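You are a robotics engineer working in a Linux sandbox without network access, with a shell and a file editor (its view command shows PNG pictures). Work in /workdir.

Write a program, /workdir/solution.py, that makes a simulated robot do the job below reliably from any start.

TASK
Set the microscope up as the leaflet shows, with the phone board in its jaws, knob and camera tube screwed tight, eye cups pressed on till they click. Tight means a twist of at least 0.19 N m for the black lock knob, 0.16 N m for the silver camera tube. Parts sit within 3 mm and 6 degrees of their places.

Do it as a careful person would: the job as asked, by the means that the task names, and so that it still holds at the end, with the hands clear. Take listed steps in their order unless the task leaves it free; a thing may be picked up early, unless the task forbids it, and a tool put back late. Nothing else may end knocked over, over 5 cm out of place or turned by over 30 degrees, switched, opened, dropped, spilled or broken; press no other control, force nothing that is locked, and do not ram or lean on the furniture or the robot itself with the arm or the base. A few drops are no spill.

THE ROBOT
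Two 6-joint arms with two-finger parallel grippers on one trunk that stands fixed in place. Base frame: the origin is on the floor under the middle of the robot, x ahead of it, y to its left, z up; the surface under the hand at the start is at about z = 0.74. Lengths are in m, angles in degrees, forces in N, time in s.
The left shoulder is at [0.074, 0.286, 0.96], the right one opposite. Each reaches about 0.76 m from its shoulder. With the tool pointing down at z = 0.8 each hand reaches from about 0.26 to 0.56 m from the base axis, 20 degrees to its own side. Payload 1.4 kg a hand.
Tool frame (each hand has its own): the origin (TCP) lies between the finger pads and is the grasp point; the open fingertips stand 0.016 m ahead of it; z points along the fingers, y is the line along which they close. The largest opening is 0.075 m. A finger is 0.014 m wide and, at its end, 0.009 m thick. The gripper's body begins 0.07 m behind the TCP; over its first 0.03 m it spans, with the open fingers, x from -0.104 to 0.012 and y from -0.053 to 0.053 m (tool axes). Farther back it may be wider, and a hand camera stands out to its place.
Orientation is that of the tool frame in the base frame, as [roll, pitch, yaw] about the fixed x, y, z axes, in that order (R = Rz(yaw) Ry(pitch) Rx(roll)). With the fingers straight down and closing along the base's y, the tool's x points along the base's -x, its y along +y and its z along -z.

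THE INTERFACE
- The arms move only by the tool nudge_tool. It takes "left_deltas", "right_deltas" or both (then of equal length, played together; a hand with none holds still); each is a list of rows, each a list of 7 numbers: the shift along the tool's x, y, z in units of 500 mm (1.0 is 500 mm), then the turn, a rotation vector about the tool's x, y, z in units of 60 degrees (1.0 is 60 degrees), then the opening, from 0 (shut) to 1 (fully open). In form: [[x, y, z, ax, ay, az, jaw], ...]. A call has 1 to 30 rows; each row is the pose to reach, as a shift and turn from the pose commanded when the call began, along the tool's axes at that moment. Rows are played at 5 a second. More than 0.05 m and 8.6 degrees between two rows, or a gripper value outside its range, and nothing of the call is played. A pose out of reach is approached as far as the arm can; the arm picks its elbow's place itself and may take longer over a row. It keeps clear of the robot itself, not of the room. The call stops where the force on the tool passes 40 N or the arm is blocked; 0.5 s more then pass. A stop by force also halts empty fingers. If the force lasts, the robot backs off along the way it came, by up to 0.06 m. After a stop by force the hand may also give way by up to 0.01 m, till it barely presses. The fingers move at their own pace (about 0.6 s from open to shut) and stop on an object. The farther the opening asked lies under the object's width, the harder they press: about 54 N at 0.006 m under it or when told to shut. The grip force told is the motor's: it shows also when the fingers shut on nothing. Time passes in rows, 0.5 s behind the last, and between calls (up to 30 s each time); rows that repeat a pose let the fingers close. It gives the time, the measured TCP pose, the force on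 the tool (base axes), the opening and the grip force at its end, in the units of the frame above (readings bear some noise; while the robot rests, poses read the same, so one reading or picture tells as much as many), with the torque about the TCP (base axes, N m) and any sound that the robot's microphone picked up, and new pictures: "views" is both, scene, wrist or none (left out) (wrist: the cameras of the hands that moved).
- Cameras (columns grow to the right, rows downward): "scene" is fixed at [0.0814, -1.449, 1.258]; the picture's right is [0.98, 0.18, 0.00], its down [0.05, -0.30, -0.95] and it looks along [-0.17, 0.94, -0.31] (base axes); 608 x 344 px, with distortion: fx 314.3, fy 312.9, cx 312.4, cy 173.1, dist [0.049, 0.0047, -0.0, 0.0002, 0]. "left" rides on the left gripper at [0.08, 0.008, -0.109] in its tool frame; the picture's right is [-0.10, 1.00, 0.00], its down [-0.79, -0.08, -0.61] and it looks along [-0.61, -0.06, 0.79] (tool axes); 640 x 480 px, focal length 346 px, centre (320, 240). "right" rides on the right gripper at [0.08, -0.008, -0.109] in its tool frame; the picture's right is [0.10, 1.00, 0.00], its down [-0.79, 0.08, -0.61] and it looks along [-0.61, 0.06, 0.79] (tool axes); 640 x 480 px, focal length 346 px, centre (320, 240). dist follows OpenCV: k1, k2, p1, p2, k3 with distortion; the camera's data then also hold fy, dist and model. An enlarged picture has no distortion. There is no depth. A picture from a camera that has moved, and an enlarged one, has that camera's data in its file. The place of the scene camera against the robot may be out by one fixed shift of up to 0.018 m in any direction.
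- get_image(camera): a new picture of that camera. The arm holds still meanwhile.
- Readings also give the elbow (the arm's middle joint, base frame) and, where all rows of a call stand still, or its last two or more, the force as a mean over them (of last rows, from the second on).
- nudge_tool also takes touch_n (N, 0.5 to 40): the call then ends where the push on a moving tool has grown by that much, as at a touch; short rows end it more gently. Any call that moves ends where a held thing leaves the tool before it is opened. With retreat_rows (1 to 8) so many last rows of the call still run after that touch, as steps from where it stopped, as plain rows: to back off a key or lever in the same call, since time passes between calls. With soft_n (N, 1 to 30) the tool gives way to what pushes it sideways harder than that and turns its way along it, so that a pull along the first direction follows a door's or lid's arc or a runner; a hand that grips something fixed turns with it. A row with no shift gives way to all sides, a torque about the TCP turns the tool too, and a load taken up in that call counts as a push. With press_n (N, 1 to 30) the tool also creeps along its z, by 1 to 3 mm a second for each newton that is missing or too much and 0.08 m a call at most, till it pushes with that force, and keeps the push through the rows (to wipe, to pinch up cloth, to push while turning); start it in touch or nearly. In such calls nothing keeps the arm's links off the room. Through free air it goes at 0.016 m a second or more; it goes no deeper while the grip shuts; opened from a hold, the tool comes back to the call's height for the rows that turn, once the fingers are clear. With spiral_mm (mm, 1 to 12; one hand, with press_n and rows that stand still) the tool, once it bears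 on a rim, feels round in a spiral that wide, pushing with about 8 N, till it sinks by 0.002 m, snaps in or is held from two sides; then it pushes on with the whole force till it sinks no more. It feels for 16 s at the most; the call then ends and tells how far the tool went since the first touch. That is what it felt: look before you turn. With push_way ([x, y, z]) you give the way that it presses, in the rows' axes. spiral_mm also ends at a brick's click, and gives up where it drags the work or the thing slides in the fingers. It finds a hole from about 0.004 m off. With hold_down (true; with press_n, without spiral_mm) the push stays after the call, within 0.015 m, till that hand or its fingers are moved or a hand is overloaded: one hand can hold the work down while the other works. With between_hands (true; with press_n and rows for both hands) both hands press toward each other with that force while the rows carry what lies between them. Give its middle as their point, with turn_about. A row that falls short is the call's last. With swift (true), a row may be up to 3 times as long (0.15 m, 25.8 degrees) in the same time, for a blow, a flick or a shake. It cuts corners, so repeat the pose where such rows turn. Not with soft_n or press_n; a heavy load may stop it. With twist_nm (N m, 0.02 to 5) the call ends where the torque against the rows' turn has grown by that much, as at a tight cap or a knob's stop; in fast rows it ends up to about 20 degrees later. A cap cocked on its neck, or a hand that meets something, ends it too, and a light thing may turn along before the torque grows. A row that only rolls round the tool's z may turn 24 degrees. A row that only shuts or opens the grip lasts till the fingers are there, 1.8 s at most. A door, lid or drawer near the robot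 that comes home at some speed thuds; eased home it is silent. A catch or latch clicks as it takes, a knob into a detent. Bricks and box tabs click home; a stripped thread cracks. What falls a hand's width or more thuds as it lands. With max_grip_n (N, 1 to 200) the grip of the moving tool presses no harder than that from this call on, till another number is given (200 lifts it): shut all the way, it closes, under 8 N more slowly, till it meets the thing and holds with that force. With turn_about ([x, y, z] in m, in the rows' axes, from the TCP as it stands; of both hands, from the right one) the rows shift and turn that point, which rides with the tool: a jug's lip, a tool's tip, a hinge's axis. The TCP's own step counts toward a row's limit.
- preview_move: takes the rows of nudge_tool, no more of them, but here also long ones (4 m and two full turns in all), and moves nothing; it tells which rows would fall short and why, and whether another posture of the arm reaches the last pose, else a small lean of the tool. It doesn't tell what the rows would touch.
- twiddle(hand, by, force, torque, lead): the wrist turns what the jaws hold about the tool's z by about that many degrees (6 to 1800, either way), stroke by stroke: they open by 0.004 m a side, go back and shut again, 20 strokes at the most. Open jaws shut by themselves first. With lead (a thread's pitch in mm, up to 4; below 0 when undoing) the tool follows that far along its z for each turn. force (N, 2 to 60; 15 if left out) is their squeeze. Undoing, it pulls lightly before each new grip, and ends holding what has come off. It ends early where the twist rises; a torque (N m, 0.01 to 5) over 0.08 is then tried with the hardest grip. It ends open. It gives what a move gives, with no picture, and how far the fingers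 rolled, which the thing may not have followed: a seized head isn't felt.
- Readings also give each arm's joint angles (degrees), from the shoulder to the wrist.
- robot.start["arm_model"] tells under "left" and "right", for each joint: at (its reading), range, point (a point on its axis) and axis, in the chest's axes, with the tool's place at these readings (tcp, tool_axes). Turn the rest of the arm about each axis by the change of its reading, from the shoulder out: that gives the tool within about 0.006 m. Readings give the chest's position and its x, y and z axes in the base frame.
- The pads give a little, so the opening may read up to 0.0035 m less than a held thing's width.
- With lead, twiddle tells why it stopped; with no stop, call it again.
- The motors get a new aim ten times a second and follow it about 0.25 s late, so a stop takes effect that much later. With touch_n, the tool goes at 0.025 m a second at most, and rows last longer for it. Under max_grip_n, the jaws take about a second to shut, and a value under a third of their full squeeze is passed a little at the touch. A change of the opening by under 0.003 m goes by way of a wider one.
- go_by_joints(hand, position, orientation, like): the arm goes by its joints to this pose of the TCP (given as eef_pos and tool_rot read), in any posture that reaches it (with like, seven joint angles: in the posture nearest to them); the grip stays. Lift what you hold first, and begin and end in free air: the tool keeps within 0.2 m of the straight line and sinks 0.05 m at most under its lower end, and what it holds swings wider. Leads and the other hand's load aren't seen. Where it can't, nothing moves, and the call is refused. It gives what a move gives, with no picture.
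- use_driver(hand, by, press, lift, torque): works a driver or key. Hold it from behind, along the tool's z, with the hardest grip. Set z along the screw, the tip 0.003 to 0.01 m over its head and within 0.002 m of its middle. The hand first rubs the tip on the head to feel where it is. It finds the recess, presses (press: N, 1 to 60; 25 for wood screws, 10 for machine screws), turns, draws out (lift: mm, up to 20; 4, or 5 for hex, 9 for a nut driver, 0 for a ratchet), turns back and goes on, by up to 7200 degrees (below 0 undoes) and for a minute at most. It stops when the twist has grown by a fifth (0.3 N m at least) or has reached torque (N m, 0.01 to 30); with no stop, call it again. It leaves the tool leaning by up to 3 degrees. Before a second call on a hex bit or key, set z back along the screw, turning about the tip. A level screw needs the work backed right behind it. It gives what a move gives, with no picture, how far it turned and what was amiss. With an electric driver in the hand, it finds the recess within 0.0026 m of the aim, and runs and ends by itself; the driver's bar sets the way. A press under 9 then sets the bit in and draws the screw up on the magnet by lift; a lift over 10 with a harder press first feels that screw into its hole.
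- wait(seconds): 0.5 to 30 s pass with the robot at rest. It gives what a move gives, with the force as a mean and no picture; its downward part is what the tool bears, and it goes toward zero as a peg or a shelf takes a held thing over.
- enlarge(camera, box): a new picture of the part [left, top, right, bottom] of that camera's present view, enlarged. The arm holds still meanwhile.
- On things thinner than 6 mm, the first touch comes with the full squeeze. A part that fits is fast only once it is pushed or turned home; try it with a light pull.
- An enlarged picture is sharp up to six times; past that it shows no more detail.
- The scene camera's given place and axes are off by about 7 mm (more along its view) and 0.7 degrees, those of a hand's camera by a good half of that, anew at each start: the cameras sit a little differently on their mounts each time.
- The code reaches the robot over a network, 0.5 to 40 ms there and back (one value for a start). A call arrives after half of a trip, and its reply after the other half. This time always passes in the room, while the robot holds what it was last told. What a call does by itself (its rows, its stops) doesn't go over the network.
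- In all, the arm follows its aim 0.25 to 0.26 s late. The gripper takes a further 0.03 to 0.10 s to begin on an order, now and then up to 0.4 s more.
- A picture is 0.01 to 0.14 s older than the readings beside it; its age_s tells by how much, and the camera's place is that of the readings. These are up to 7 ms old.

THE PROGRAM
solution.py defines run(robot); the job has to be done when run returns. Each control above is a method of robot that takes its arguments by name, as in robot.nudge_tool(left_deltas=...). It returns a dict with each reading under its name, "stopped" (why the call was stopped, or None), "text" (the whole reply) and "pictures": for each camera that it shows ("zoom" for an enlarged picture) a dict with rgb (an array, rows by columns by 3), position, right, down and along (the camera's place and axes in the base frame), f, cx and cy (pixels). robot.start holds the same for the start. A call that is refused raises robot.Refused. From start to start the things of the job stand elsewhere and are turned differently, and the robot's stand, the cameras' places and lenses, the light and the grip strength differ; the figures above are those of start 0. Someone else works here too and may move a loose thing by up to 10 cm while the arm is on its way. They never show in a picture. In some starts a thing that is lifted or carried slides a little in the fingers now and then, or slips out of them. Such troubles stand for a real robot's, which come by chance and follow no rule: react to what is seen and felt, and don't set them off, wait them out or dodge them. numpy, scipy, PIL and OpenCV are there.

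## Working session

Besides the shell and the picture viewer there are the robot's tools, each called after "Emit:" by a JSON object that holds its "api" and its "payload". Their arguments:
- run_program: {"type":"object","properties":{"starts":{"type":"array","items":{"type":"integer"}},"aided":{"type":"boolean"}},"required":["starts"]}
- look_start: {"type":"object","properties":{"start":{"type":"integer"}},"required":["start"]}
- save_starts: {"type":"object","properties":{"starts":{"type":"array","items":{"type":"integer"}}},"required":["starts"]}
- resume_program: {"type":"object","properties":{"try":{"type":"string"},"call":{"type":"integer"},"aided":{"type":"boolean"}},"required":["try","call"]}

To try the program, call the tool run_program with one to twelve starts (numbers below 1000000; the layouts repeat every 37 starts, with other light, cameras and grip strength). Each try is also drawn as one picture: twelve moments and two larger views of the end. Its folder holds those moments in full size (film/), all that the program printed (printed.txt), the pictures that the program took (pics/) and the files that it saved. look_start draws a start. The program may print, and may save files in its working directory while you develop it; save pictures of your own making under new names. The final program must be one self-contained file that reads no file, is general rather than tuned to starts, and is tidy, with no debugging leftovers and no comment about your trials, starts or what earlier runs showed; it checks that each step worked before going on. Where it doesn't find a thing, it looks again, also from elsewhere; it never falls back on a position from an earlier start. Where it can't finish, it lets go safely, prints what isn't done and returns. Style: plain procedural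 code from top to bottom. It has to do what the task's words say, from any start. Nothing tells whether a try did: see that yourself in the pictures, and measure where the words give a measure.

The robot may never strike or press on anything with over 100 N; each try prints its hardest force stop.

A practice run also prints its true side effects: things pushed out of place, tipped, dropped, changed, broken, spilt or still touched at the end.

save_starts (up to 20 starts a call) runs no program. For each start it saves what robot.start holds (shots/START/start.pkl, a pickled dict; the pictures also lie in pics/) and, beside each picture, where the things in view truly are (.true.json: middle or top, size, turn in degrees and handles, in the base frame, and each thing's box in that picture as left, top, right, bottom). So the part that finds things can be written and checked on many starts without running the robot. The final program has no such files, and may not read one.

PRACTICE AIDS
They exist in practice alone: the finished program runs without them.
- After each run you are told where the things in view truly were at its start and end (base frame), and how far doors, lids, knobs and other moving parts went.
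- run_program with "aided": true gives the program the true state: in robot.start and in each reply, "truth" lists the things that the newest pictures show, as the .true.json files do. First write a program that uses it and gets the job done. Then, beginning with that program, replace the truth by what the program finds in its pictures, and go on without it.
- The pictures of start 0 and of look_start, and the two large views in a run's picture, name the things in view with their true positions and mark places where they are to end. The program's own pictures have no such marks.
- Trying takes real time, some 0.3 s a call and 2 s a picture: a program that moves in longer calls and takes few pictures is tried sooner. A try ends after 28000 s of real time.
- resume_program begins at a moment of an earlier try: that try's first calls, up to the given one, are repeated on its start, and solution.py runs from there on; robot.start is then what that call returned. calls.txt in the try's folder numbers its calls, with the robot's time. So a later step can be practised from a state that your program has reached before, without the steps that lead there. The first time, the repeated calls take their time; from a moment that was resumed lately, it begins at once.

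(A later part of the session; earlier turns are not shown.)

```bash
cd /workdir; sed -n 285,368p src/85_work.py; cat src/50_world.py
```

```text
def height_over(world, thing, seat):
    """How far a thing's foot is above its seat, along the seat's z."""
    return apply(inverse(seat) @ place_of(world, thing), foot_of(thing).mean(0))[2] - foot_of(thing)[0, 2]


def work_in(world, thing, tool, seat):
    """Presses a held thing lightly on the rim that it has met at this tool pose, and works it round till it may sink in."""
    hand, phases = thing["on"], np.linspace(0, 1, 25)
    foot = apply(tool @ thing["at"], foot_of(thing).mean(0))
    at, radii = pose(seat[:3, :3], foot), 7 * np.minimum(3 * np.minimum(phases, 1 - phases), 1)
    angles = 5 * np.pi * phases + world["dice"].uniform(0, 2 * np.pi)
    stirs = mm(radii * np.cos(angles), radii * np.sin(angles), 0 * radii) @ turn("z", 0.25 * radii * np.sin(1.6 * angles))
    follow(world, hand, at @ stirs @ inverse(at) @ tool, torques=torques_for(hand, world[hand]["read"], foot, -3.5 * seat[:3, 2]))


def lower_into(world, thing, move):
    """Brings a held thing over its station and puts it in, trying beside its first aim if it meets the rim."""
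    hand, stop = move["hand"], move["station"]
    arm, host, depth, way = world[hand], stop["host"], stop["travel"], stop["way"]
    seat_on_host = inverse(place_of(world, host)) @ move["tool"] @ thing["at"]
    aside = move["tool"][:3, 1]
    onward = np.cross(aside, way)

    def seat():
        return place_of(world, host) @ seat_on_host

    def tool_at(height):
        return pose(None, offset) @ seat() @ shift(z=height) @ inverse(thing["at"])

    def over():
        return reading_for(world, hand, tool_at(depth + 0.002)) - [0, 1.7, 0, 0, 0, 0]

    def height():
        return height_over(world, thing, seat())

    offset, entered = np.zeros(3), max(depth - 0.006, 0.3 * depth, 0.0022)
    travel(world, hand, over())
    world["clicked"] = False
    for attempt, (x, y) in enumerate(((0, 0), (1.2, 0), (-1.2, 0), (0, 1.1), (0, -1.1), (2.4, 0), (-2.4, 0))):
        offset = (x * onward + y * aside + world["dice"].normal(0, 0.7 * min(thing["misses"], 2), 3)) * MM
        offset -= (offset @ way) * way
        if attempt in (0, 1, 3, 5):
            stack = stack_under(host)
            loosen(world, stack[-1], 0.3, 0.01, 0.01, 0.2)
            if not check_grip(world, thing, *stack):
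                stack[-1]["lost"] = True
                raise Trouble(f"the {stack[-1]['kind']} is not where it was")
        shoulder, _ = line_up(world, hand, tool_at(depth), apply(thing["at"], foot_of(thing)), way, LEEWAY.get(thing["kind"], 1) * MM)
        aim = arm["read"] - sag_of(world, hand, arm["read"])
        steps = np.arange(arm["read"][1], shoulder + 0.5, 0.4)[1:] - arm["read"][1]
        play(world, hand, [aim + np.eye(6)[1] * (lag_of(world, hand, arm["read"])[1] + step) for step in [0, *steps]])
        glide(world, hand, tool_at(depth - 0.002), tool_at(max(depth - 0.013, -0.006)), 0.003)
        if thing["kind"] == "cup":
            touching = arm["read"]
            for newtons in (7, 11, 16, 22) if height() < 0.005 else ():
                press(world, hand, touching, place_of(world, thing)[:3, 3], -way * newtons)
                if world["clicked"] or newtons == 22:
                    press(world, hand, touching, place_of(world, thing)[:3, 3], -way * 3)
                    break
            if world["clicked"] or height() < 0:
                return True
        else:
            reached = height()
            if reached > entered and thing["kind"] in STURDY and host["kind"] != "tray":
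                work_in(world, thing, tool_at(min(reached, depth)), seat())
            if height() < max(entered, min(reached, depth) - 0.003):
                if depth > 0.007:
                    glide(world, hand, tool_at(height() - 0.002), tool_at(-0.006), 0.005)
                if height() < np.clip(0.45 * depth, 0.0022, 0.008):
                    return True
        still_held(world, thing)
        follow(world, hand, np.array([tool_of(world, hand), *map(tool_at, np.arange(min(height(), depth), depth + 0.004, 0.005) + 0.005),
                                      frames_at(world, hand, over()[None] - [0, 0.3, 0, 0, 0, 0])[6, 0]]))
    arm["failures"].append(arm["read"])
    thing["misses"] += 1
    stack_under(host)[-1]["lost"] = True
    return False


def set_down(world, thing, move):
    """Sets a held thing on the table, or on the tray."""
    hand, seat = move["hand"], move["tool"] @ thing["at"]


# ----------------------------------------------------------------------------------------------
# The world as believed: one Kalman filter over the arms' errors and the poses of all things
# ----------------------------------------------------------------------------------------------

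# An arm's share of the filter: joint offsets, the joints' give under weight, errors of the present posture,
# the camera's seat on its mount and the arm's seat on the trunk. Each thing has six slots, in its own axes.
OFFSET, GIVE, DRIFT, MOUNT, SEAT = (slice(k, k + 6) for k in range(0, 30, 6))
ARM_SLOTS = 30
DRIFT_SD = np.radians([0.15, 0.12, 0.12, 0.16, 0.22, 0.25])
LAG = np.array([0.38, 0.5, 0.4, 0.9, 0.8, 0.62])  # degrees by which friction makes each unloaded joint trail its aim
ARM_MEAN = np.radians(np.r_[np.zeros(6), 0, 0.05, 0.06, 0.7, 1.1, 1.0, np.zeros(12), 0, 0, 0, 0, -1, 0])
ARM_SD = np.r_[np.radians([2.2] * 6), np.radians([1e-3, 0.06, 0.06, 0.25, 0.3, 0.3]), DRIFT_SD,
               0.0023, 0.0023, 0.005, np.radians([0.3] * 3), 0.006, 0.005, 0.005, np.radians([0.3, 0.5, 1e-3])]


def spread_of(across, up, tilt, spin):
    """A covariance from standard deviations in mm and degrees, about a vertical axis."""
    return np.diag(np.r_[np.array([across, across, up]) * MM, np.radians([tilt, tilt, spin])] ** 2)


def upright_spread(shape, at, *sizes):
    """Such a covariance about a thing's middle, in the thing's own axes."""
    to_own = adjoint(inverse(at) @ pose(None, apply(at, shape["middle"])))
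    return to_own @ spread_of(*sizes) @ to_own.T


def tool_read(reading, hand):
    return pose(Rotation.from_euler("xyz", reading[hand + "_tool_rot"], degrees=True).as_matrix(), reading[hand + "_eef_pos"])


def camera_read(picture):
    u, _, v = np.linalg.svd(np.array([picture["right"], picture["down"], picture["along"]]).T)
    return pose(u @ v, picture["position"])


def new_world(robot):
    kinds = [*KINDS, *PAIRS]
    things = [{"slot": 2 * ARM_SLOTS + 6 * k, "kind": kind, "shape": shape_of(kind), "at": np.eye(4), "on": None,
               "lost": True, "fitted": False, "sunk": 0.0, "score": 0.0, "shoves": 0, "misses": 0, "left at": [], "confirmed": False}
              for k, kind in enumerate(kinds)]
    world = {"robot": robot, "things": things, "floor": TABLE, "edge": (0.0, 0.0), "right end": 0.0,
             "clicked": False, "clock": 0.0, "leads": [], "dice": np.random.default_rng(0),
             "spread": np.diag(np.r_[ARM_SD, ARM_SD, np.zeros(6 * len(kinds))] ** 2)}
    for k, hand in enumerate(HANDS):
        tool = tool_read(robot.start, hand)
        q = joints_for(hand, tool)
        world[hand] = {"slot": k * ARM_SLOTS, "errors": ARM_MEAN.copy(), "read": q, "aim": q, "jaw": 1.0,
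                       "width": robot.start[hand + "_width"], "load": NO_LOAD, "droop": np.zeros(6), "adrift": True, "failures": [], "lag": LAG.copy(),
                       "mount": inverse(tool) @ camera_read(robot.start["pictures"][hand])}
    return world


def slots(owner, part=slice(0, 6)):
    return slice(owner["slot"] + part.start, owner["slot"] + part.stop)


def joint_errors(world, hand, q):
    """By how many degrees the joints truly stand beyond their readings."""
    arm = world[hand]
    errors = arm["errors"]
    return np.degrees(errors[OFFSET] + errors[DRIFT] + errors[GIVE] * weight_torques(hand, q, arm["load"]))


def true_joints(world, hand):
    return world[hand]["read"] + joint_errors(world, hand, world[hand]["read"])


def seat_of(world, hand):
    """The small motion that takes the arm from where it is built to where it truly is."""
    return shoulder_of(hand) @ from_twist(world[hand]["errors"][SEAT]) @ inverse(shoulder_of(hand))


def tool_of(world, hand):
    return seat_of(world, hand) @ forward(hand, true_joints(world, hand))


def mount_of(world, hand):
    return world[hand]["mount"] @ from_twist(world[hand]["errors"][MOUNT])


def camera_of(world, hand):
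    return tool_of(world, hand) @ mount_of(world, hand)


def place_of(world, thing):
    """The pose in the base frame of a tool, or of a thing, whose own pose is kept relative to what it is on."""
    if thing in HANDS:
        return tool_of(world, thing)
    return place_of(world, thing["on"]) @ thing["at"] if thing["on"] else thing["at"]


def motion_of(world, thing):
    """How a tool or a thing moves, in its own axes, with the filter's values."""
    motion = np.zeros((6, len(world["spread"])))
    if thing in HANDS:
        arm, back = world[thing], inverse(tool_of(world, thing))
        joints = adjoint(back @ seat_of(world, thing)) @ joint_motions(thing, true_joints(world, thing))[0]
        motion[:, slots(arm, SEAT)] = adjoint(back @ shoulder_of(thing))
        motion[:, slots(arm, OFFSET)] = motion[:, slots(arm, DRIFT)] = joints
        motion[:, slots(arm, GIVE)] = joints * weight_torques(thing, arm["read"], arm["load"])
        return motion
    if thing["on"]:
        motion = adjoint(inverse(thing["at"])) @ motion_of(world, thing["on"])
    motion[:, slots(thing)] = np.eye(6)
    return motion


def camera_motion(world, hand):
    motion = adjoint(inverse(mount_of(world, hand))) @ motion_of(world, hand)
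    motion[:, slots(world[hand], MOUNT)] = np.eye(6)
    return motion


def things_of(world, *kinds):
    return [thing for thing in world["things"] if thing["kind"] in kinds]


def present(world, *kinds):
    """The things whose places are known, of all kinds or of these."""
    return [thing for thing in things_of(world, *kinds or KINDS) if not any(t["lost"] for t in stack_under(thing))]


def stack_under(thing):
    """A thing, what it is on, and so on down."""
    return [thing] + (stack_under(thing["on"]) if thing["on"] and thing["on"] not in HANDS else [])


def middle_of(world, thing):
    return apply(place_of(world, thing), thing["shape"]["middle"])


def put_thing(world, thing, at, spread, on=None):
    """Forgets what was known of a thing's pose and begins anew."""
    thing.update(at=at, on=on, lost=False)
    world["spread"][slots(thing)] = world["spread"][:, slots(thing)] = 0
    world["spread"][slots(thing), slots(thing)] = spread


def hand_over(world, thing, on):
    """From now on a thing rides on this hand or thing, or on none, from where it is believed to be."""
    place, motion = place_of(world, thing), motion_of(world, thing)
    thing.update(on=on, at=inverse(place_of(world, on)) @ place if on else place)
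    if on:
        motion -= adjoint(inverse(thing["at"])) @ motion_of(world, on)
    world["spread"][slots(thing)] = motion @ world["spread"]
    world["spread"][:, slots(thing)] = world["spread"] @ motion.T


def suppose(world, thing, at, spread):
    """Takes in that a thing must be near this pose, as far as the spread, in the pose's axes, says."""
    motion = np.zeros((6, len(world["spread"])))
    motion[:, slots(thing)] = np.eye(6)
    before = world["spread"][slots(thing), slots(thing)]
    learn(world, motion, np.linalg.inv(spread), before @ np.linalg.solve(before + spread, to_twist(inverse(thing["at"]) @ at)))


def loosen(world, thing, *sizes):
    """Admits that a thing may have moved by so much."""
    spread = upright_spread(thing["shape"], place_of(world, thing), *sizes)
    world["spread"][slots(thing), slots(thing)] += spread


def note_joints(world, hand, q):
    """Takes over a new reading; the errors of the old posture fade with the distance gone."""
    arm = world[hand]
    gone = np.abs(q - arm["read"])
    kept = np.exp(-gone.max() / 90) * (1 - 0.25 * np.minimum(gone, 1))
    drift = slots(arm, DRIFT)
    arm["read"] = q
    arm["errors"][DRIFT] *= kept
    world["spread"][drift] *= kept[:, None]
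    world["spread"][:, drift] *= kept
    world["spread"][drift, drift] += np.diag((1 - kept ** 2) * DRIFT_SD ** 2)


def learn(world, motion, information, moved):
    """The filter's step for a measured small motion, which already allows for what was known before."""
    spread = world["spread"]
    link = spread @ motion.T
    before = motion @ link
    change = link @ np.linalg.solve(before + np.eye(6) * 1e-12, moved)
    spread -= link @ np.linalg.solve(np.eye(6) + information @ before, information) @ link.T
    world["spread"] = (spread + spread.T) / 2
    for hand in HANDS:
        world[hand]["errors"] += change[slots(world[hand], slice(0, ARM_SLOTS))]
    for thing in world["things"]:
        thing["at"] = thing["at"] @ from_twist(change[slots(thing)])


def scene_of(world, view, things):
    """These things, then the hand that took the picture and the robot's trunk, in the axes of the camera."""
    back, tool = inverse(view["camera"]), inverse(mount_of(world, view["hand"]))
    return [(thing["shape"], back @ place_of(world, thing)) for thing in things] + \
        [(fingers_at(round(view["width"] / MM * 10)), tool), (palm_shape(), tool), (trunk_shape(), back)]


def in_sight(view, shape, at):
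    """The radius in pixels at which a thing shows, or 0."""
    middle = apply(at, shape["middle"])
    size = view["f"] * shape["radius"] / max(middle[2], 0.02)
    return size * (middle[2] > 0.02 and in_frame(view, project(view, middle), -size))


def study(world, view, first=(), others=True):
    """Fits the things in a picture one by one and learns from each; gives the fits by the things' slots."""
    hand, fits = view["hand"], {}
    view["camera"] = camera_of(world, hand)
    things = [t for t in present(world) if in_sight(view, t["shape"], inverse(view["camera"]) @ place_of(world, t))]
    distance = [norm(middle_of(world, t) - view["camera"][:3, 3]) for t in things]
    wanted = [k for k, t in enumerate(things) if t in first]
    rest = [k for k in np.argsort(distance) if others and k not in wanted and distance[k] < 0.5 and
            things[k]["kind"] in LANDMARKS and things[k]["on"] not in HANDS]
    for k in sorted(wanted + rest[:5], key=lambda k: -things[k]["shape"]["radius"]):
        thing, scene = things[k], scene_of(world, view, things)
        motion = motion_of(world, thing) - adjoint(inverse(scene[k][1])) @ camera_motion(world, hand)
        spread = motion @ world["spread"] @ motion.T + np.eye(6) * 1e-12
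        fit = match(view, scene, k, spread)
        if others and k in wanted and belied(fit) and thing["on"] not in HANDS:
            wider = match(view, scene, k, 9 * spread)
            if believable(wider) and wider["fit"] > max(0.55, fit["fit"] + 0.1):
                fit, drift = wider, slots(world[hand], DRIFT)
                world["spread"][drift, drift] += np.diag(3 * DRIFT_SD ** 2)
                loosen(world, thing, *((0.5, 0.5, 0.5, 0.5) if thing["on"] else (5, 0.1, 0.1, 4)))
        fits[thing["slot"]] = fit
        if believable(fit) and (k in wanted or fit["surprise"] < 3.5):
            learn(world, motion, fit["information"], fit["moved"])
            view["camera"] = camera_of(world, hand)
    return fits


def believable(fit):
    return fit is not None and fit["fit"] > 0.45 and fit["surprise"] < 6 and fit["length"] > 50


def belied(fit):
    """Whether enough of a thing's place shows to tell that it is not there."""
    return fit is not None and fit["length"] > 50 and not believable(fit)


def study_fingers(world, view):
    """The fingers in a picture tell where its camera sits on the hand."""
    hand = view["hand"]
    view["camera"] = camera_of(world, hand)
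    scene = scene_of(world, view, [])
    motion = np.zeros((6, len(world["spread"])))
    motion[:, slots(world[hand], MOUNT)] = -adjoint(inverse(scene[0][1]))
    fit = match(view, scene, 0, motion @ world["spread"] @ motion.T, 400)
    if believable(fit):
        learn(world, motion, fit["information"], fit["moved"])
    return fit
```

```bash
cd /workdir; sed -n 1,280p src/70_plan.py
```

```text
# ----------------------------------------------------------------------------------------------
# Planning: room for the arm, ways through the air, grasps, and stops on the way to change the grip
# ----------------------------------------------------------------------------------------------

OPENING = 0.075
PARK = np.array([-62.0, -38.0, 135.0, 22.0, 90.0, 0.0])
TRUNK = [block(132, 422, 0, 852, "black"), drum(42, 835, 1700, "black", mm(-30))] + \
    [drum(57, 835, 1015, "black", mm(48, y)) for y in (300, -300)]
# Rows of balls (x, y, z, radius, the finger that it goes with) round the left hand, which the robot keeps off its trunk.
GUARD_BALLS = np.vstack([np.linspace((110, -9, -123, 28, 0), (108, 26, -124, 28, 0), 3)] + [
    np.linspace(*ends, 4) * [1, side, 1, 1, side] for side in (1, -1) for ends in (
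        ((-65, 10, -86, 81, 0), (-31, 11, -77, 81, 0)), ((-67, 37, -117, 54, 0), (-20, 36, -117, 54, 0)),
        ((-9, 1, 22, 37, 1), (7, 27, -62, 37, 1)), ((-87, 19, -53, 48, 1), (-1, 14, -24, 48, 1)))])
# Balls (link, x, y, z, radius) that enclose the arm, the gripper's body and the camera.
ARM_BALLS = [(1, 0, 0, z, 55) for z in (130, 200, 264)] + [(2, x, 0, 60, 50) for x in (60, 120, 180, 245)] + \
    [(4, 0, 0, z, 42) for z in (0, 35)] + [(6, -44, 0, z, 40) for z in (-130, -105)] + \
    [(6, x, y, -82, 24) for x in (-84, -58, -32, -7) for y in (-38, -13, 13, 38)] + \
    [(6, x, y, -66, 6) for x in (-101, 9) for y in (-54, 54)] + [(6, 80, 0, -114, 28), (6, 50, 0, -122, 20), (6, 20, 0, -125, 20)]
# The room that a finger takes up: at each z of the tool, how far back along x it reaches and how thick it is.
FINGER_STEPS = ((16.3, -7, 7), (10, -7, 8), (4.6, -36, 9), (-4, -36, 9), (-13.3, -51, 15), (-23, -51, 16), (-33.7, -74, 21), (-48, -88, 22), (-60, -88, 22))
# Where the fingers may close on a thing: a pose between them whose y is the line of closing, the width and a price.
ACROSS = turn("z", 90)
GRIPS = {
    "plate": [(mm(z=8), 56, 0)],
    "jaw": [(mm(-3, 0, 19), 46, 0), (mm(3, 0, 20), 46, 0.4), (mm(z=15.5) @ ACROSS, 20, 0.2), (mm(-3, 0, 23) @ ACROSS, 14, 0.6)],
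    "board": [(mm(-2, 0, 1.5), 36, 0), (mm(-5, 0, 4), 35.5, 7)],
    "lamp": [(mm(z=z) @ line, 18, 0) for z in (38, 29) for line in (mm(), ACROSS)] + [(LAMP_HEAD @ mm(z=-7), 16, 0.8)],
    "column": [(mm(z=z) @ line, width, price) for z, price in ((122, 0), (85, 0.2)) for line, width in ((mm(), 24), (ACROSS, 30))],
    "sleeve": [(mm(z=36), 40, 0), (mm(z=36) @ ACROSS, 46, 0)],
    "arm": [(mm(z=38), 40.2, 0)] + [(mm(0, y, 11) @ ACROSS, 30, price) for y, price in ((-33, 0.3), (-38, 0.3), (-49, 1.5), (-58, 3))],
    "knob": [(mm(z=13), 36.6, 0)],
    "body": [(mm(0, y, z) @ ACROSS, 56, 0.025 * y) for y, z in ((0, 72), (10, 72), (22, 72), (29, 76))],
    "tube": [(mm(z=21), 33.8, 0)],
    "camera": [(mm(z=41), 42, 0)],
    "eyepiece": [(mm(z=38), 30, 0)],
    "cup": [(mm(z=11), 34, 0)],
}
BACK_OFF = 0.045
NEVER = 1e3
# A way to have a thing at a station: with which hand and grasp, whether that is the present hold, and if its room is checked.
LINK = np.dtype([("stop", "i4"), ("hand", "i4"), ("grasp", "i4"), ("tool", "f4", (4, 4)), ("width", "f4"), ("opening", "f4"),
                 ("price", float), ("held", bool), ("skewed", bool), ("sure", bool)])


def reading_for(world, hand, tools):
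    """The joint readings at which the tool truly has these poses."""
    q = joints_for(hand, inverse(seat_of(world, hand)) @ tools)
    return q - joint_errors(world, hand, np.median(q.reshape(-1, 6), 0))


def frames_at(world, hand, q):
    """The true frames of the links and the tool at these joint readings."""
    return seat_of(world, hand) @ np.array(link_frames(hand, q + joint_errors(world, hand, np.median(q.reshape(-1, 6), 0))))


def held_by(world, hand):
    return next((thing for thing in world["things"] if thing["on"] == hand), None)


def loose_width(width):
    return np.minimum(width + 0.016, OPENING)


@functools.cache
def finger_points():
    """Points on the skin of the shut fingers, and to which side each goes as they open."""
    points = np.array([(x, y, z) for z, back, thick in FINGER_STEPS for y in (0.6, thick)
                       for x in np.linspace(back, 6.5, int((6.5 - back) / 15) + 2)]) * MM
    return np.vstack([points, points * [1, -1, 1]]), np.repeat([[0, 0.5, 0], [0, -0.5, 0]], len(points), 0)


def hand_balls(widths):
    """Centres in the tool's frame and radii of all that moves with the tool, at each of these openings."""
    points, sides = finger_points()
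    balls = np.array([b[1:] for b in ARM_BALLS if b[0] == 6]) * MM
    centres = np.vstack([points, balls[:, :3]]) + np.reshape(widths, (-1, 1, 1)) * np.vstack([sides, 0 * balls[:, :3]])
    return centres, np.r_[np.clip(-0.06 * points[:, 2], 0, 0.003), balls[:, 3] + 0.003]


def arm_balls(frames, widths, carried=None):
    """Centres in the base frame and radii for the whole arm, with points of a carried thing, in many postures."""
    centres, radii = hand_balls(widths)
    links = [b for b in ARM_BALLS if b[0] < 6]
    parts = [apply(frames[b[0]], np.array([b[1:4]]) * MM) for b in links] + [apply(frames[6], centres)]
    radii = np.r_[[b[4] * MM + 0.005 for b in links], radii]
    if carried is not None:
        parts.append(apply(frames[6], carried))
        radii = np.r_[radii, np.zeros(len(carried))]
    return np.concatenate(parts, 1), radii


def trunk_room(hand, q, widths):
    """How far the hand keeps out of the zone round the trunk that the robot does not let it enter."""
    tools = forward(hand, q)
    room, some = np.full(len(q), 0.1), np.flatnonzero(tools[:, 0, 3] < 0.4)
    centres = GUARD_BALLS[:, :3] * MM + np.broadcast_to(widths, len(q))[some, None, None] * np.outer(GUARD_BALLS[:, 4], [0, 0.5, 0])
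    distances = solid_distance({"solids": [piece["solid"] for piece in TRUNK]}, apply(tools[some], centres * [1, SIDE[hand], 1]))
    room[some] = (distances - GUARD_BALLS[:, 3] * MM).min(1, initial=0.1)
    return room


def rooms_at(world, hand, q, widths, without=None, carried=None, far=0.04, other_at=PARK):
    """How far, in each of many postures, the arm keeps from the things, from the lowest height allowed and from the trunk.

    The loose column falls at a touch, so all but the fingers give it a wider berth."""
    centres, radii = arm_balls(frames_at(world, hand, q), widths, carried)
    spots, sizes = centres.reshape(-1, 3), np.tile(radii, len(q))
    room = np.full(len(spots), far)
    low, high = np.float32(spots.T - sizes - far), np.float32(spots.T + sizes + far)

    def within(points, margin=0.0):
        (x0, y0, _), (x1, y1, z1) = np.float32(points.min(0) - margin), np.float32(points.max(0) + margin)
        return np.flatnonzero((low[2] < z1) & (high[0] > x0) & (low[0] < x1) & (high[1] > y0) & (low[1] < y1))

    others, other_radii = arm_balls(frames_at(world, HANDS[hand == "left"], other_at[None]), OPENING)
    near = within(others[0], 0.11)
    for centre, size in zip(others[0, other_radii > 0.03], other_radii[other_radii > 0.03]) if len(near) else ():
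        room[near] = np.minimum(room[near], norm(spots[near] - centre) - sizes[near] - size - 0.05)
    for thing in present(world):
        if thing is not without and thing["on"] not in HANDS:
            at, shape, berth = place_of(world, thing), thing["shape"], 0.02 * (thing["kind"] == "column" and not thing["on"])
            near = within(apply(at, shape["corners"]), berth)
            if len(near):
                gaps = solid_distance(shape, apply(inverse(at), spots[near])) - sizes[near]
                room[near] = np.minimum(room[near], gaps - berth * (sizes[near] > 0.005))
    trunk = trunk_room(hand, q, widths)
    return np.c_[room.reshape(len(q), -1).min(1), (centres[..., 2] - radii).min(1) - world["floor"], np.where(trunk > 0, 3 * trunk, trunk)]


def room_at(*where, **options):
    return rooms_at(*where, **options).min(1)


def carried_points(world, hand):
    thing = held_by(world, hand)
    return thing and apply(thing["at"], thing["shape"]["skin"][:150])


def rows_between(hand, a, b, step=0.03, angle=6.5):
    """Postures on the straight line in joint space from one posture to another, a row's length apart."""
    tools = forward(hand, np.linspace(a, b, 13))
    steps = inverse(tools[:-1]) @ tools[1:]
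    count = 12 * max(norm(steps[:, :3, 3]).max() / step, angle_of(steps).max() / angle)
    return np.linspace(a, b, int(count) + 2)[1:]


def find_route(world, hand, goal):
    """Rows from the present posture to the goal by way of two raised postures, with as much room as can be had."""
    start, width, carried = world[hand]["read"], world[hand]["width"], carried_points(world, hand)
    width = max(width, world[hand]["jaw"] * OPENING)
    room_for = functools.partial(rooms_at, world, hand, widths=width, carried=carried, other_at=world[HANDS[hand == "left"]]["read"])
    ends = room_for(np.array([start, goal]))
    tips = forward(hand, np.array([start, goal]))[:, :3, 3]

    def leg(a, b):
        if np.abs(a - b).max() < 0.01:
            return 0.0
        q = rows_between(hand, a, b, 0.012, 4)
        gone = norm(forward(hand, q)[:, None, :3, 3] - tips)
        room = room_for(q)
        wanted = np.minimum((ends - 0.002 + 0.25 * gone[..., None]).min(1), 0.035)
        return len(q) + 4e3 * max((wanted - room).max(), 0) + NEVER * (room < np.minimum(wanted, 0.008) - 0.003).any()

    usual = np.array([(0, -up, fold, up - fold, 0, 0) for up, fold in
                      ((0, 0), (5, 0), (12, 0), (25, 0), (40, 15), (65, 30), (0, -15), (-10, -40))])
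    varied = np.random.default_rng(0).normal([0, -8, -18, 10, 0, 0], [12, 14, 18, 20, 15, 25], (32, 6))
    best = (NEVER, None)
    for lifts in (usual, np.vstack([usual, varied])):
        outs, ins = (np.clip(q + lifts, np.minimum(JOINT_LOW + 4, q), np.maximum(JOINT_HIGH - 4, q)) for q in (start, goal))
        firsts, lasts = [leg(start, q) for q in outs], [leg(q, goal) for q in ins]
        for least, i, j in sorted((firsts[i] + lasts[j], i, j) for i in range(len(lifts)) for j in range(len(lifts)))[:150]:
            if least + len(rows_between(hand, outs[i], ins[j], 0.012, 4)) < best[0]:
                best = min(best, (least + leg(outs[i], ins[j]), [start, outs[i], ins[j], goal]), key=lambda pair: pair[0])
        if best[1]:
            return np.vstack([goal[None][:0]] + [rows_between(hand, a, b) for a, b in zip(best[1], best[1][1:]) if np.abs(a - b).max() > 0.01])
    return None


def own_room(shape, tools, openings, backs):
    """How far the hand keeps from a thing at tool poses in the thing's frame, and so far back from them."""
    centres, radii = hand_balls(openings)
    radii[:len(finger_points()[0])] = 0
    return np.min([(solid_distance(shape, apply(tools @ shift(z=-back), centres)) - radii).min(1) for back in backs], 0)


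@functools.cache
def grasps_of(kind):
    """Tool poses in a thing's frame at which the hand can hold it, with their widths and prices; a cup is best pressed from above."""
    tools, widths, prices = [], [], []
    for grip, width, price in GRIPS[kind]:
        for flip in (0, 180)[:1 + (KINDS[kind][1] == 1)]:
            for short, extra in ((0, 0), (5, 0.15), (9, 0.4), (11.5, 0.7), (13.5, 1.2)):
                tools.append(grip @ turn("z", flip) @ turn("y", np.arange(0, 360, 7.5)) @ mm(z=-short))
                widths += [width * MM] * 48
                prices += [price + extra] * 48
    tools, widths, prices = np.concatenate(tools), np.array(widths), np.array(prices)
    room = own_room(shape_of(kind), tools, loose_width(widths), (0, 0.015, 0.03))
    free = (own_room(shape_of(kind), tools, widths, [0]) > 0) & (room > 0.0035)
    prices += 4.0 * (kind == "cup") * (tools[:, 2, 2] > -0.6)
    return tools[free], widths[free], (prices + np.maximum(1.4 - 200 * room, 0))[free]


def station(at, host=None, travel=0.0, way=UP, toll=0.0, twist=0):
    """A place to leave a thing: its pose, what it goes into, how deep, the way out, a price, and a turn due there."""
    return {"at": at, "host": host, "travel": travel, "way": way, "toll": toll, "twist": twist}


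def posture_price(world, hand, tools, mass, least_slack):
    """A price for tool poses by how near they bring the arm to its limits and how far they lean under this load."""
    q = reading_for(world, hand, tools)
    slack = slack_of(q)
    price = 3 / np.maximum(slack, 0.5) + 0.6 * (1 + tools[..., 2, 2]) + 0.012 * np.maximum(55 - q[..., 2], 0)
    strain = mass * norm(tools[..., :2, 2])
    price += 10 * strain ** 2 + NEVER * (strain > 0.46)
    for failed in world[hand]["failures"]:
        price += 5 * np.exp(-(norm(q - failed) / 12) ** 2) + np.exp(-(norm(q - failed) / 40) ** 2)
    return np.where(slack > least_slack, price, NEVER)


def within_reach(world, thing, **fields):
    """Makes links of these tool poses, for each hand those that it can reach."""
    links, found = np.zeros(len(fields["tool"]), LINK), []
    for name, values in fields.items():
        links[name] = values
    for h, hand in enumerate(HANDS):
        some = links[norm(links["tool"][:, :3, 3] - shoulder_of(hand)[:3, 3]) < 0.8]
        if len(some):
            some["hand"] = h
            some["price"] += posture_price(world, hand, some["tool"], KINDS[thing["kind"]][2], np.where(some["held"], 1.5, 3.5))
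            found.append(some[some["price"] < NEVER])
    return found


def links_at(world, thing, stops, first, grasps, widths):
    """All ways in which a hand can reach the thing at the stations from the first on, if only the table were there.

    Where it has to go into something, it costs more if its foot is out of the camera's sight."""
    if len(stops) == first:
        return []
    poses = np.array([stop["at"] for stop in stops[first:]])[:, None] @ likenesses(thing["kind"])
    levels, which = np.unique(poses[..., 2, :].reshape(-1, 4).round(4), axis=0, return_inverse=True)
    heights = np.einsum("li,gij->lgj", levels, grasps)
    centres, radii = hand_balls(widths + 0.008)
    lowest = np.array([(np.einsum("gi,gbi->gb", height[:, :3], centres) - radii).min(1) + height[:, 3] for height in heights])
    pairs, links = np.argwhere(((lowest > TABLE - 0.002) & (heights[..., 2] < 0.2))[which.ravel()]), []
    for spot, grasp in (some.T for some in np.array_split(pairs, len(pairs) // 20000 + 1)):
        stop, width = first + spot // poses.shape[1], widths[grasp]
        hosted = np.array([each["host"] is not None for each in stops])[stop]
        feet = inverse(grasps @ mount_of(world, "left"))[grasp, :3, 3]
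        links += within_reach(world, thing, stop=stop, grasp=grasp, tool=poses.reshape(-1, 4, 4)[spot] @ grasps[grasp], width=width,
                              price=4.0 * hosted * (np.abs(feet[:, 1]) > 0.6 * feet[:, 2]),
                              opening=np.where(hosted, width + 0.008, loose_width(width)),
                              held=(thing["on"] in HANDS) & (grasp == len(grasps) - 1))
    return links


def over_table(tools, widths):
    """Whether the hand clears the table at these tool poses."""
    centres, radii = hand_balls(0)
    spread = np.r_[np.ones(len(finger_points()[0])), np.zeros(len(radii) - len(finger_points()[0]))] * np.sign(centres[0, :, 1])
    lowest = tools[:, 2, :3] @ centres[0].T + np.outer(tools[:, 2, 1] * widths / 2, spread) - radii
    return lowest.min(1) + tools[:, 2, 3] > TABLE + 0.0015


def skewed_links(world, thing, grasps, widths, count=40000):
    """Ways to take a thing that lies awkwardly: the fingers come a little aside or askew, and square it as they shut."""
    shape, at, rng = thing["shape"], place_of(world, thing), np.random.default_rng(0)
    squares = likenesses(thing["kind"])[:, None] @ grasps
    spot, grasp = rng.choice(np.argwhere((at @ squares)[..., 2, 2] < -0.5), count).T
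    skews = rng.uniform(-1, 1, (3, count)) * rng.uniform(0.3, 1, (3, count))
    aside, lean, spin = skews * np.array([5, 6, 6] if thing["sunk"] else [5, 28, 35])[:, None]
    tools = at @ squares[spot, grasp] @ mm(aside, 0, 8) @ turn("x", lean) @ turn("z", spin) @ mm(z=-8)
    free = over_table(tools, widths[grasp] + 0.008)
    links = np.concatenate([np.zeros(0, LINK)] + within_reach(world, thing, grasp=grasp[free], tool=tools[free], width=widths[grasp[free]],
                                                              price=3 + 3 * (skews[:, free] ** 2).sum(0), skewed=True))
    links = links[rng.permutation(len(links))[:5000]]
    tools, margin = inverse(at) @ links["tool"], rng.uniform(3, 6, len(links))
    x, y, z = np.moveaxis(apply(inverse(tools), shape["skin"]), -1, 0) / MM
```

```bash
cd /workdir; sed -n 281,521p src/70_plan.py; cat dev/why.py
```

```text
    between = (z < 19) & (x < 9) & (x > np.interp(z, *np.array(FINGER_STEPS)[::-1, :2].T) - 3)
    low, high = y.min(1, initial=0, where=between), y.max(1, initial=0, where=between)
    tools = tools @ mm(y=(low + high) / 2)
    links["tool"], links["opening"] = at @ tools, np.maximum((high - low) * MM, links["width"]) + 2 * margin * MM
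    links["price"] += 6 / margin
    return links[(links["opening"] <= OPENING) & (own_room(shape, tools, links["opening"], (0, 0.015)) > 0.0025)]


def room_prices(world, thing, hand, stops, links):
    """Prices for how tight it is for the hand to come to these links' poses, to grip or let go, and to leave.

    What is still ahead needs room to spare, since the thing will not lie just as planned."""
    outs = np.array([stops[k]["way"] * (stops[k]["travel"] + 0.02) for k in links["stop"]])
    twists = np.array([stops[k]["twist"] for k in links["stop"]])
    tools, widths, wide, lenience = links["tool"], links["width"], links["opening"], 0.002 * links["held"] + 0.0005 * (links["stop"] == 0)
    moves = [(tools, wide, 0.0015), (tools, widths - 0.0015, 0.0012), (pose(None, outs) @ tools, widths, 0.005),
             (tools @ shift(z=-BACK_OFF), wide, 0.005)]
    if twists.any():
        seats = np.array([stops[k]["at"] for k in links["stop"]])
        moves.append((seats @ turn("z", -twists) @ inverse(seats) @ tools, wide, 0.0015))
    sight = np.linspace(tools[:, :3, 3], (tools @ mount_of(world, hand))[:, :3, 3], 8)
    prices = 3.0 * (solid_distance(trunk_shape(), sight.reshape(-1, 3)) < 0.008).reshape(8, -1).any(0)
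    prices += 4 * np.clip(1 - trunk_room(hand, reading_for(world, hand, tools), wide) / 0.012, 0, 1)
    narrow = np.zeros(len(links), bool)
    for poses, openings, least in moves:
        some = np.flatnonzero(prices < NEVER)
        if len(some):
            q = reading_for(world, hand, poses[some])
            room = room_at(world, hand, q, openings[some], thing, far=0.012) + lenience[some]
            prices[some] += np.where((room > least) & (slack_of(q) > 2 - 600 * lenience[some]), 0.002 / np.maximum(room, 0.001) - 1 / 6, NEVER)
            prices[some] += 0.08 * np.maximum(40 - q[:, 2], 0)
            narrow[some] |= (room < least + 0.001) | (slack_of(q) < 4.5)
    return np.maximum(prices, 0) + 4 * narrow * (lenience == 0)


def room_round(world, thing, points):
    """How far points are from all things on the bench but this one."""
    room = np.full(points.shape[:-1], 0.15)
    for other in present(world):
        if other is not thing and other["on"] not in HANDS:
            room = np.minimum(room, solid_distance(other["shape"], apply(inverse(place_of(world, other)), points.reshape(-1, 3))).reshape(room.shape))
    return room


def unease(places):
    """How awkward places are for the arms: near the trunk, or far from both shoulders."""
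    reach = np.minimum(*(norm(places[..., :2] - shoulder_of(hand)[:2, 3]) for hand in HANDS))
    return sum(np.maximum(over, 0) for over in (0.33 - places[..., 0], reach - 0.44, 2 * (reach - 0.58)))


def free_spots(world, thing, count):
    """Roomy and handy places on the table, and some on the tray."""
    spots = np.stack(np.meshgrid(np.arange(0.26, 0.62, 0.015), np.arange(world["right end"], 0.48, 0.015), [TABLE + 0.003]), -1).reshape(-1, 3)
    spots = spots[table_room(world, spots) > min(thing["shape"]["radius"], 0.045) + 0.025]
    radius, room, chosen = thing["shape"]["radius"], room_round(world, thing, spots), []
    worth = np.where(room > 0.5 * radius + 0.012, np.minimum(room, radius + 0.05) - 0.4 * unease(spots), -np.inf)
    while len(chosen) < count and worth.max() > -1:
        chosen.append([*spots[worth.argmax(), :2], TABLE])
        worth[norm(spots - chosen[-1]) < 0.08] = -np.inf
    on_tray = [(x, y, 21) for x in (-50, 50) for y in (-42, 44)] if radius < 0.055 else [(0, -40, 21), (0, 40, 21)]
    return chosen + [spot for tray in present(world, "tray") for spot in apply(tray["at"], np.array(on_tray) * MM)]


def resting_stations(world, thing, count=7):
    """Where a thing can be set down to take it anew: on free table, on the tray or in one of its holes, or on its stand."""
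    kind, shape, stops = thing["kind"], thing["shape"], []
    spots, lay = free_spots(world, thing, count), thing["taken"]["station"]["at"] if thing["on"] in HANDS else place_of(world, thing)
    for rest, firmness in zip(*rest_poses(kind)):
        if spots and (kind in TOP_HEAVY or rest[2, 2] > 0.999 or (lay[2, 2] < 0.8 and firmness > 5)):
            spins = turn("z", np.arange(0, 360 / (KINDS[kind][1] if abs(rest[2, 2]) > 0.999 else 1), 30))
            poses = (pose(None, spots)[:, None] @ spins @ rest).reshape(-1, 4, 4)
            room = room_round(world, thing, apply(shift(z=0.007) @ poses, shape["skin"][:80])).min(1)
            stops += [station(at, toll=2 + 10 / (firmness + 2) + 0.5 * (at[2, 3] - rest[2, 3] > TABLE + 0.01)) for at in poses[room > 0.005]]
    for tray in present(world, "tray"):
        for kinds, at, _, foot in TRAY_HOLES:
            seat = tray["at"] @ mm(*at, foot + 5)
            if kind in kinds and kind == "lamp" and room_round(world, thing, apply(seat, [[0, 0, 0.04], [0, 0, 0.06]])).min() > 0.025:
                stops += [station(seat @ turn("z", spin), tray, (16 - foot) * MM, toll=4.5) for spin in (0, 90, 180, 270)]
    for stand in present(world, "stand") if kind == "board" else ():
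        stops += [station(stand["at"] @ mm(z=STAND_HEIGHT) @ turn("z", spin), toll=3) for spin in range(0, 360, 15)]
    for stop, before in itertools.product(stops, thing["left at"]):
        stop["toll"] += 4 * (norm(stop["at"][:3, 3] - before[:3, 3]) < 0.03 and angle_of(inverse(before) @ stop["at"]) < 20)
    return stops


def without_parts(world, *kept):
    """The world as it would be if the loose parts, but for these, were not there."""
    return dict(world, things=[t for t in world["things"] if t["fitted"] or t["kind"] not in GRIPS or any(t is k for k in kept)])


def least_prices(links, holds, at_stops, at_holds, tolls, grip_prices):
    """Spreads prices from stations to holds and from holds to stations; tolls are due on the way through either."""
    for _ in range(5):
        np.minimum.at(at_holds, holds, (at_stops + tolls)[links["stop"]] + links["price"])
        np.minimum.at(at_stops, links["stop"], (at_holds + grip_prices)[holds] + links["price"])
    return at_stops, at_holds


def cheapest_chain(world, thing, stops, ends, links, grip_prices, pushy):
    """The cheapest chain of stations and holds that leads to one of the stations 1 to ends.

    Only links that may matter are checked for room. Gives the links that are left, those of the chain and its price."""
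    held, prices, batch = thing["on"] in HANDS, np.tile(grip_prices, 2), 60
    tolls = np.array([stop["toll"] * (k > ends) for k, stop in enumerate(stops)])
    while True:
        k, holds = links["stop"], links["hand"] * len(grip_prices) + links["grasp"]
        from_stops, from_holds, to_stops, to_holds = (np.full(n, NEVER) for n in (len(stops), len(prices)) * 2)
        from_stops[0], from_holds[holds[links["held"]]], to_stops[1:1 + ends] = NEVER * held, 0, 0
        least_prices(links, holds, from_stops, from_holds, tolls, prices)
        least_prices(links, holds, to_stops, to_holds, tolls, prices)
        taking, leaving = from_stops[k] + to_holds[holds], from_holds[holds] + to_stops[k]
        totals = links["price"] + tolls[k] + prices[holds] + np.minimum(taking, leaving)
        order = np.argsort(totals)[:(totals < NEVER).sum()]
        starts = order[links["held"][order] if held else k[order] == 0]
        if not len(starts):
            return links, None, NEVER
        chain = np.r_[starts[0], np.flatnonzero(totals < totals[starts[0]] + 1e-6)]
        if links["sure"][chain].all():
            return links, links[chain], totals[starts[0]]
        unsure, batch = order[~links["sure"][order]], min(2 * batch, 1000)
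        unsure = np.r_[unsure[k[unsure] <= ends][:batch], unsure[k[unsure] > ends][:batch // 2]]
        for h, hand in enumerate(HANDS):
            if len(some := unsure[links["hand"][unsure] == h]):
                extra = room_prices(world, thing, hand, stops, links[some])
                if pushy and (extra >= NEVER).any():
                    extra[extra >= NEVER] = 8 + room_prices(without_parts(world), thing, hand, stops, links[some[extra >= NEVER]])
                links["price"][some] += extra
        links["sure"][unsure] = True
        links = links[links["price"] < NEVER]


def next_move(world, thing, goals, pushy=False):
    """What to do next to bring a thing to one of the goals: hand, station, tool pose and so on, or None.

    Stops on the way, and then skewed grips, are thought of only if there is no good way without them.
    A pushy plan takes it that loose parts can be moved out of its way."""
    grasps, widths, grip_prices = grasps_of(thing["kind"])
    held = thing["on"] in HANDS
    if held:
        grasps, widths, grip_prices = np.vstack([grasps, inverse(thing["at"])[None]]), np.r_[widths, thing["width"]], np.r_[grip_prices, 0]
    stops, links = [station(place_of(world, thing), travel=thing["sunk"])] + goals, np.zeros(0, LINK)
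    for stage, good_enough in enumerate((5, 17, NEVER)):
        first = len(stops) * stage
        if stage == 1:
            stops += resting_stations(world, thing)
        if stage < 2:
            links = np.concatenate([links, *links_at(world, thing, stops, max(first, held), grasps, widths)])
        elif not held:
            links = np.concatenate([links, skewed_links(world, thing, grasps, widths)])
        links = links[~links["held"] | (links["hand"] == (thing["on"] == "right"))]
        links, chain, price = cheapest_chain(world, thing, stops, len(goals), links, grip_prices, pushy)
        if price < good_enough + 9 * pushy and chain is not None:
            link = chain[0]
            squares = stops[link["stop"]]["at"] @ likenesses(thing["kind"]) @ grasps[link["grasp"]]
            return {"hand": HANDS[link["hand"]], "station": stops[link["stop"]], "price": price, "chain": chain, "stops": stops,
                    "square": squares[angle_of(inverse(link["tool"]) @ squares).argmin()],
                    **{name: link[name].astype(float) for name in ("tool", "width", "opening", "skewed")}}
    return None


def shove_ways(world, thing):
    """The shifts over the table that are free for a thing, and how much room and ease it gains by each."""
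    at = place_of(world, thing)
    points, centre = apply(at, thing["shape"]["skin"][:120]), apply(at, thing["shape"]["centre"])
    ways = (turn("z", np.arange(0, 360, 15.0))[:, None, :3, 0] * np.array([[0.025], [0.045], [0.07], [0.11]])).reshape(-1, 3)
    paths = shift(*np.moveaxis(ways[:, None] * np.linspace(0, 1, 7)[:, None], -1, 0))
    room, ends = room_round(world, thing, apply(paths, points + 0.004 * UP)), centre + ways
    gain = np.minimum(room[:, -1], 0.045).mean(1) - 0.5 * unease(ends) - 0.05 * norm(ways) + world["dice"].normal(0, 0.002, len(ways))
    gain -= np.minimum(room[0, 0], 0.045).mean() - 0.5 * unease(centre)
    room = room.min(2)
    free = (gain > -0.008) & (room.min(1) > np.minimum(room[:, 0], 0.002) - 0.002) & (ends[:, 1] > min(centre[1], world["right end"])) & \
        (table_room(world, ends) > min(table_room(world, centre) - 0.005, 0.05)) & (ends[:, 0] > min(centre[0] - 0.005, 0.28))
    return ways[free], gain[free]


def poses_near(world, thing, hand, atop, count=30000):
    """Tool poses at which the shut fingers can come down on a thing or close beside it; leans that reach are tried more often."""
    shape, at, rng = thing["shape"], place_of(world, thing), world["dice"]
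    points, spins = apply(at, shape["skin"]), turn("z", rng.uniform(0, 360, (3, count)))
    tools = spins[1] @ turn("y", 180 - rng.uniform(0, 55, count)) @ spins[2]
    for _ in range(3):
        tips = rng.choice(points, count) + spins[0, :, :3, 0] * rng.uniform(0.009, 0.028, (count, 1)) * (0.2 if atop else 1)
        tips[:, 2] = tips[:, 2] + 0.009 if atop else np.clip(tips[:, 2] - 0.005, points[:, 2].min() + 0.005, points[:, 2].min() + 0.02)
        leans = rng.choice(tools, count)[:, :3, :3] @ Rotation.from_rotvec(rng.normal(0, 0.07, (count, 3))).as_matrix()
        tools = pose(leans, tips) @ mm(z=-14)
        q = reading_for(world, hand, tools)
        free = (slack_of(q) > 3) & over_table(tools, 0)
        if atop:
            free &= solid_distance(shape, apply(inverse(at), tips - 0.012 * UP)) < -0.002
        free[free] = trunk_room(hand, q[free], 0.0) > 0.001
        if not len(tools := tools[free][:4000]):
            break
    for up, least in ((0, 0.002), (0.012, 0.002), (0.04, 0.008)):
        if len(tools):
            raised = shift(z=up) @ tools
            q, gap = reading_for(world, hand, raised), own_room(shape, inverse(at) @ raised, 0, [0])
            tools = tools[(gap > 0.003) & (up + 0.008 > gap * (up == 0)) & (slack_of(q) > 3) & (room_at(world, hand, q, 0.0, thing, far=0.01) > least)]
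    return tools[:500]


def best_shove(world, thing):
    """A hand, a tool pose and a shift with which the shut fingers push a thing to a better place; or None.

    A low thing can also be dragged from on top, which the last value tells."""
    shape, at, (ways, gains) = thing["shape"], place_of(world, thing), shove_ways(world, thing)
    best, low = (NEVER, None), bool(np.ptp(apply(at, shape["points"])[:, 2]) < 0.023)
    for hand, atop in itertools.product(HANDS, {False, low}) if len(ways) else ():
        if not len(tools := poses_near(world, thing, hand, atop)):
            continue
        bites = [own_room(shape, inverse(at) @ pose(None, 0.011 * (-UP if atop else unit(way))) @ tools, 0, [0]) for way in ways]
        way, tool = np.nonzero(np.array(bites) < -0.002)
        levers = apply(tools[tool], [0, 0, 0.012]) - apply(at, shape["centre"])
        off_centre = np.abs(np.cross(levers, unit(ways[way]))[:, 2]) + atop * (0.005 + 0.2 * norm(levers))
        prices = 100 * (off_centre - gains[way]) + posture_price(world, hand, tools, 0, 3)[tool] / 2
        for some in np.array_split(np.argsort(prices)[:6000], 10) if len(prices) >= 10 else ():
            for part, up, least in ((1, 0, 0.001), (0.66, 0, 0.001), (0.33, 0, 0.001), (1, 0.04, 0.005)):
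                if len(some := some[prices[some] < best[0]]):
                    q = reading_for(world, hand, pose(None, part * ways[way[some]] + up * UP) @ tools[tool[some]])
                    some = some[(slack_of(q) > 3) & (room_at(world, hand, q, 0.0, thing, far=0.01) > least)]
            if len(some):
                best = prices[some[0]], (hand, tools[tool[some[0]]], ways[way[some[0]]], atop)
    return best[1]


def bearing(hand, place):
    way = place - shoulder_of(hand)[:3, 3]
    return np.degrees(np.arctan2(way[1], way[0]))


def viewpoints(world, hand, target, distance, azimuth=None, tilt=20.0, roll=0.0):
    """Postures that show a point above the fingers in the hand's picture, the nearest to the wish first."""
    mount = mount_of(world, hand)
    azimuth = bearing(hand, target) if azimuth is None else azimuth
    far, around, lean, spin = (v.ravel() for v in np.meshgrid([1, 0.88, 0.76, 1.15], np.arange(-60, 61, 20.0),
                                                              np.arange(-10, 66, 5.0), [-40, -20, 0, 20, 40]))
    cameras = pose(None, target) @ turn("z", azimuth + around) @ \
        turn("y", 180 - lean) @ turn("z", 90 + roll + spin) @ shift(z=-distance * far) @ turn("x", -20)
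    q = reading_for(world, hand, cameras @ inverse(mount))
    price = 8 * np.abs(1 - far) + np.abs(around) / 40 + np.abs(lean - tilt) / 20 + np.abs(spin) / 40
    q = q[np.argsort(price)]
    return q[slack_of(q) > 3][:120]
"""why.py STATE STEP : why is there no move"""
import sys; sys.path.insert(0,'/workdir/dev')
from harness import *
from collections import Counter
def blockers(w,thing,hand,stops,L):
    outs=np.array([stops[k]['way']*(stops[k]['travel']+.02) for k in L['stop']]); c=Counter()
    wide=L['opening']
    bad={}
    for name,P,least in (('at',L['tool'],.0015),('out',pose(None,outs)@L['tool'],.005),('back',L['tool']@shift(z=-BACK_OFF),.005)):
        q=reading_for(w,hand,P); bad['lim']=bad.get('lim',False)|(slack_of(q)<2); bad['trunk']=bad.get('trunk',False)|(3*trunk_room(hand,q,wide)<least)
        C,r=arm_balls(frames_at(w,hand,q),wide); bad['table']=bad.get('table',False)|((C[...,2]-TABLE-r).min(1)<least)
        for t in present(w):
            if t is not thing: bad[t['kind']]=bad.get(t['kind'],False)|((solid_distance(t['shape'],apply(inverse(place_of(w,t)),C))-r).min(1)<least)
    return Counter('+'.join(k for k in bad if bad[k][i]) or 'ok' for i in range(len(L))).most_common(40)
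def why(w,step):
    kind=step[0]; goals=seat_stations(w,kind,free_seats(w,*step[:3]),step[3]*MM)
    for thing in [t for t in w['things'] if t['kind']==kind and not t['fitted']]:
        print(kind,f1(middle_of(w,thing),1e3),'tilt',f1(angle_between(place_of(w,thing)[:3,2],UP)),'yaw',f1(heading(place_of(w,thing))),'base',f1(present(w,'base')[0]['at'][:2,3],1e3),f1(heading(present(w,'base')[0]['at'])))
        g,wd,gp=grasps_of(kind); stops=[station(place_of(w,thing),travel=thing['sunk'])]+goals
        L=np.concatenate(links_at(w,thing,stops,0,g,wd)+[skewed_links(w,thing,g,wd)])
        for s in range(len(stops)):
            for h,hand in enumerate(HANDS):
                l=L[(L['stop']==s)&(L['hand']==h)]
                if len(l):
                    b=blockers(w,thing,hand,stops,l); b=sorted(b,key=lambda x:(x[0]!='ok',x[0].count('+'),-x[1]))[:6]
                    print('  stop',s,hand,len(l),' '.join(f'{k}:{v}' for k,v in b))
if __name__=='__main__':
    for a in sys.argv[1:]:
        s,i=a.split(':'); w=load(f'/workdir/tmp/dry{s}_{i}.pkl' if '/' not in s else s)[1]; why(w,STEPS[int(i.strip('f'))])
```

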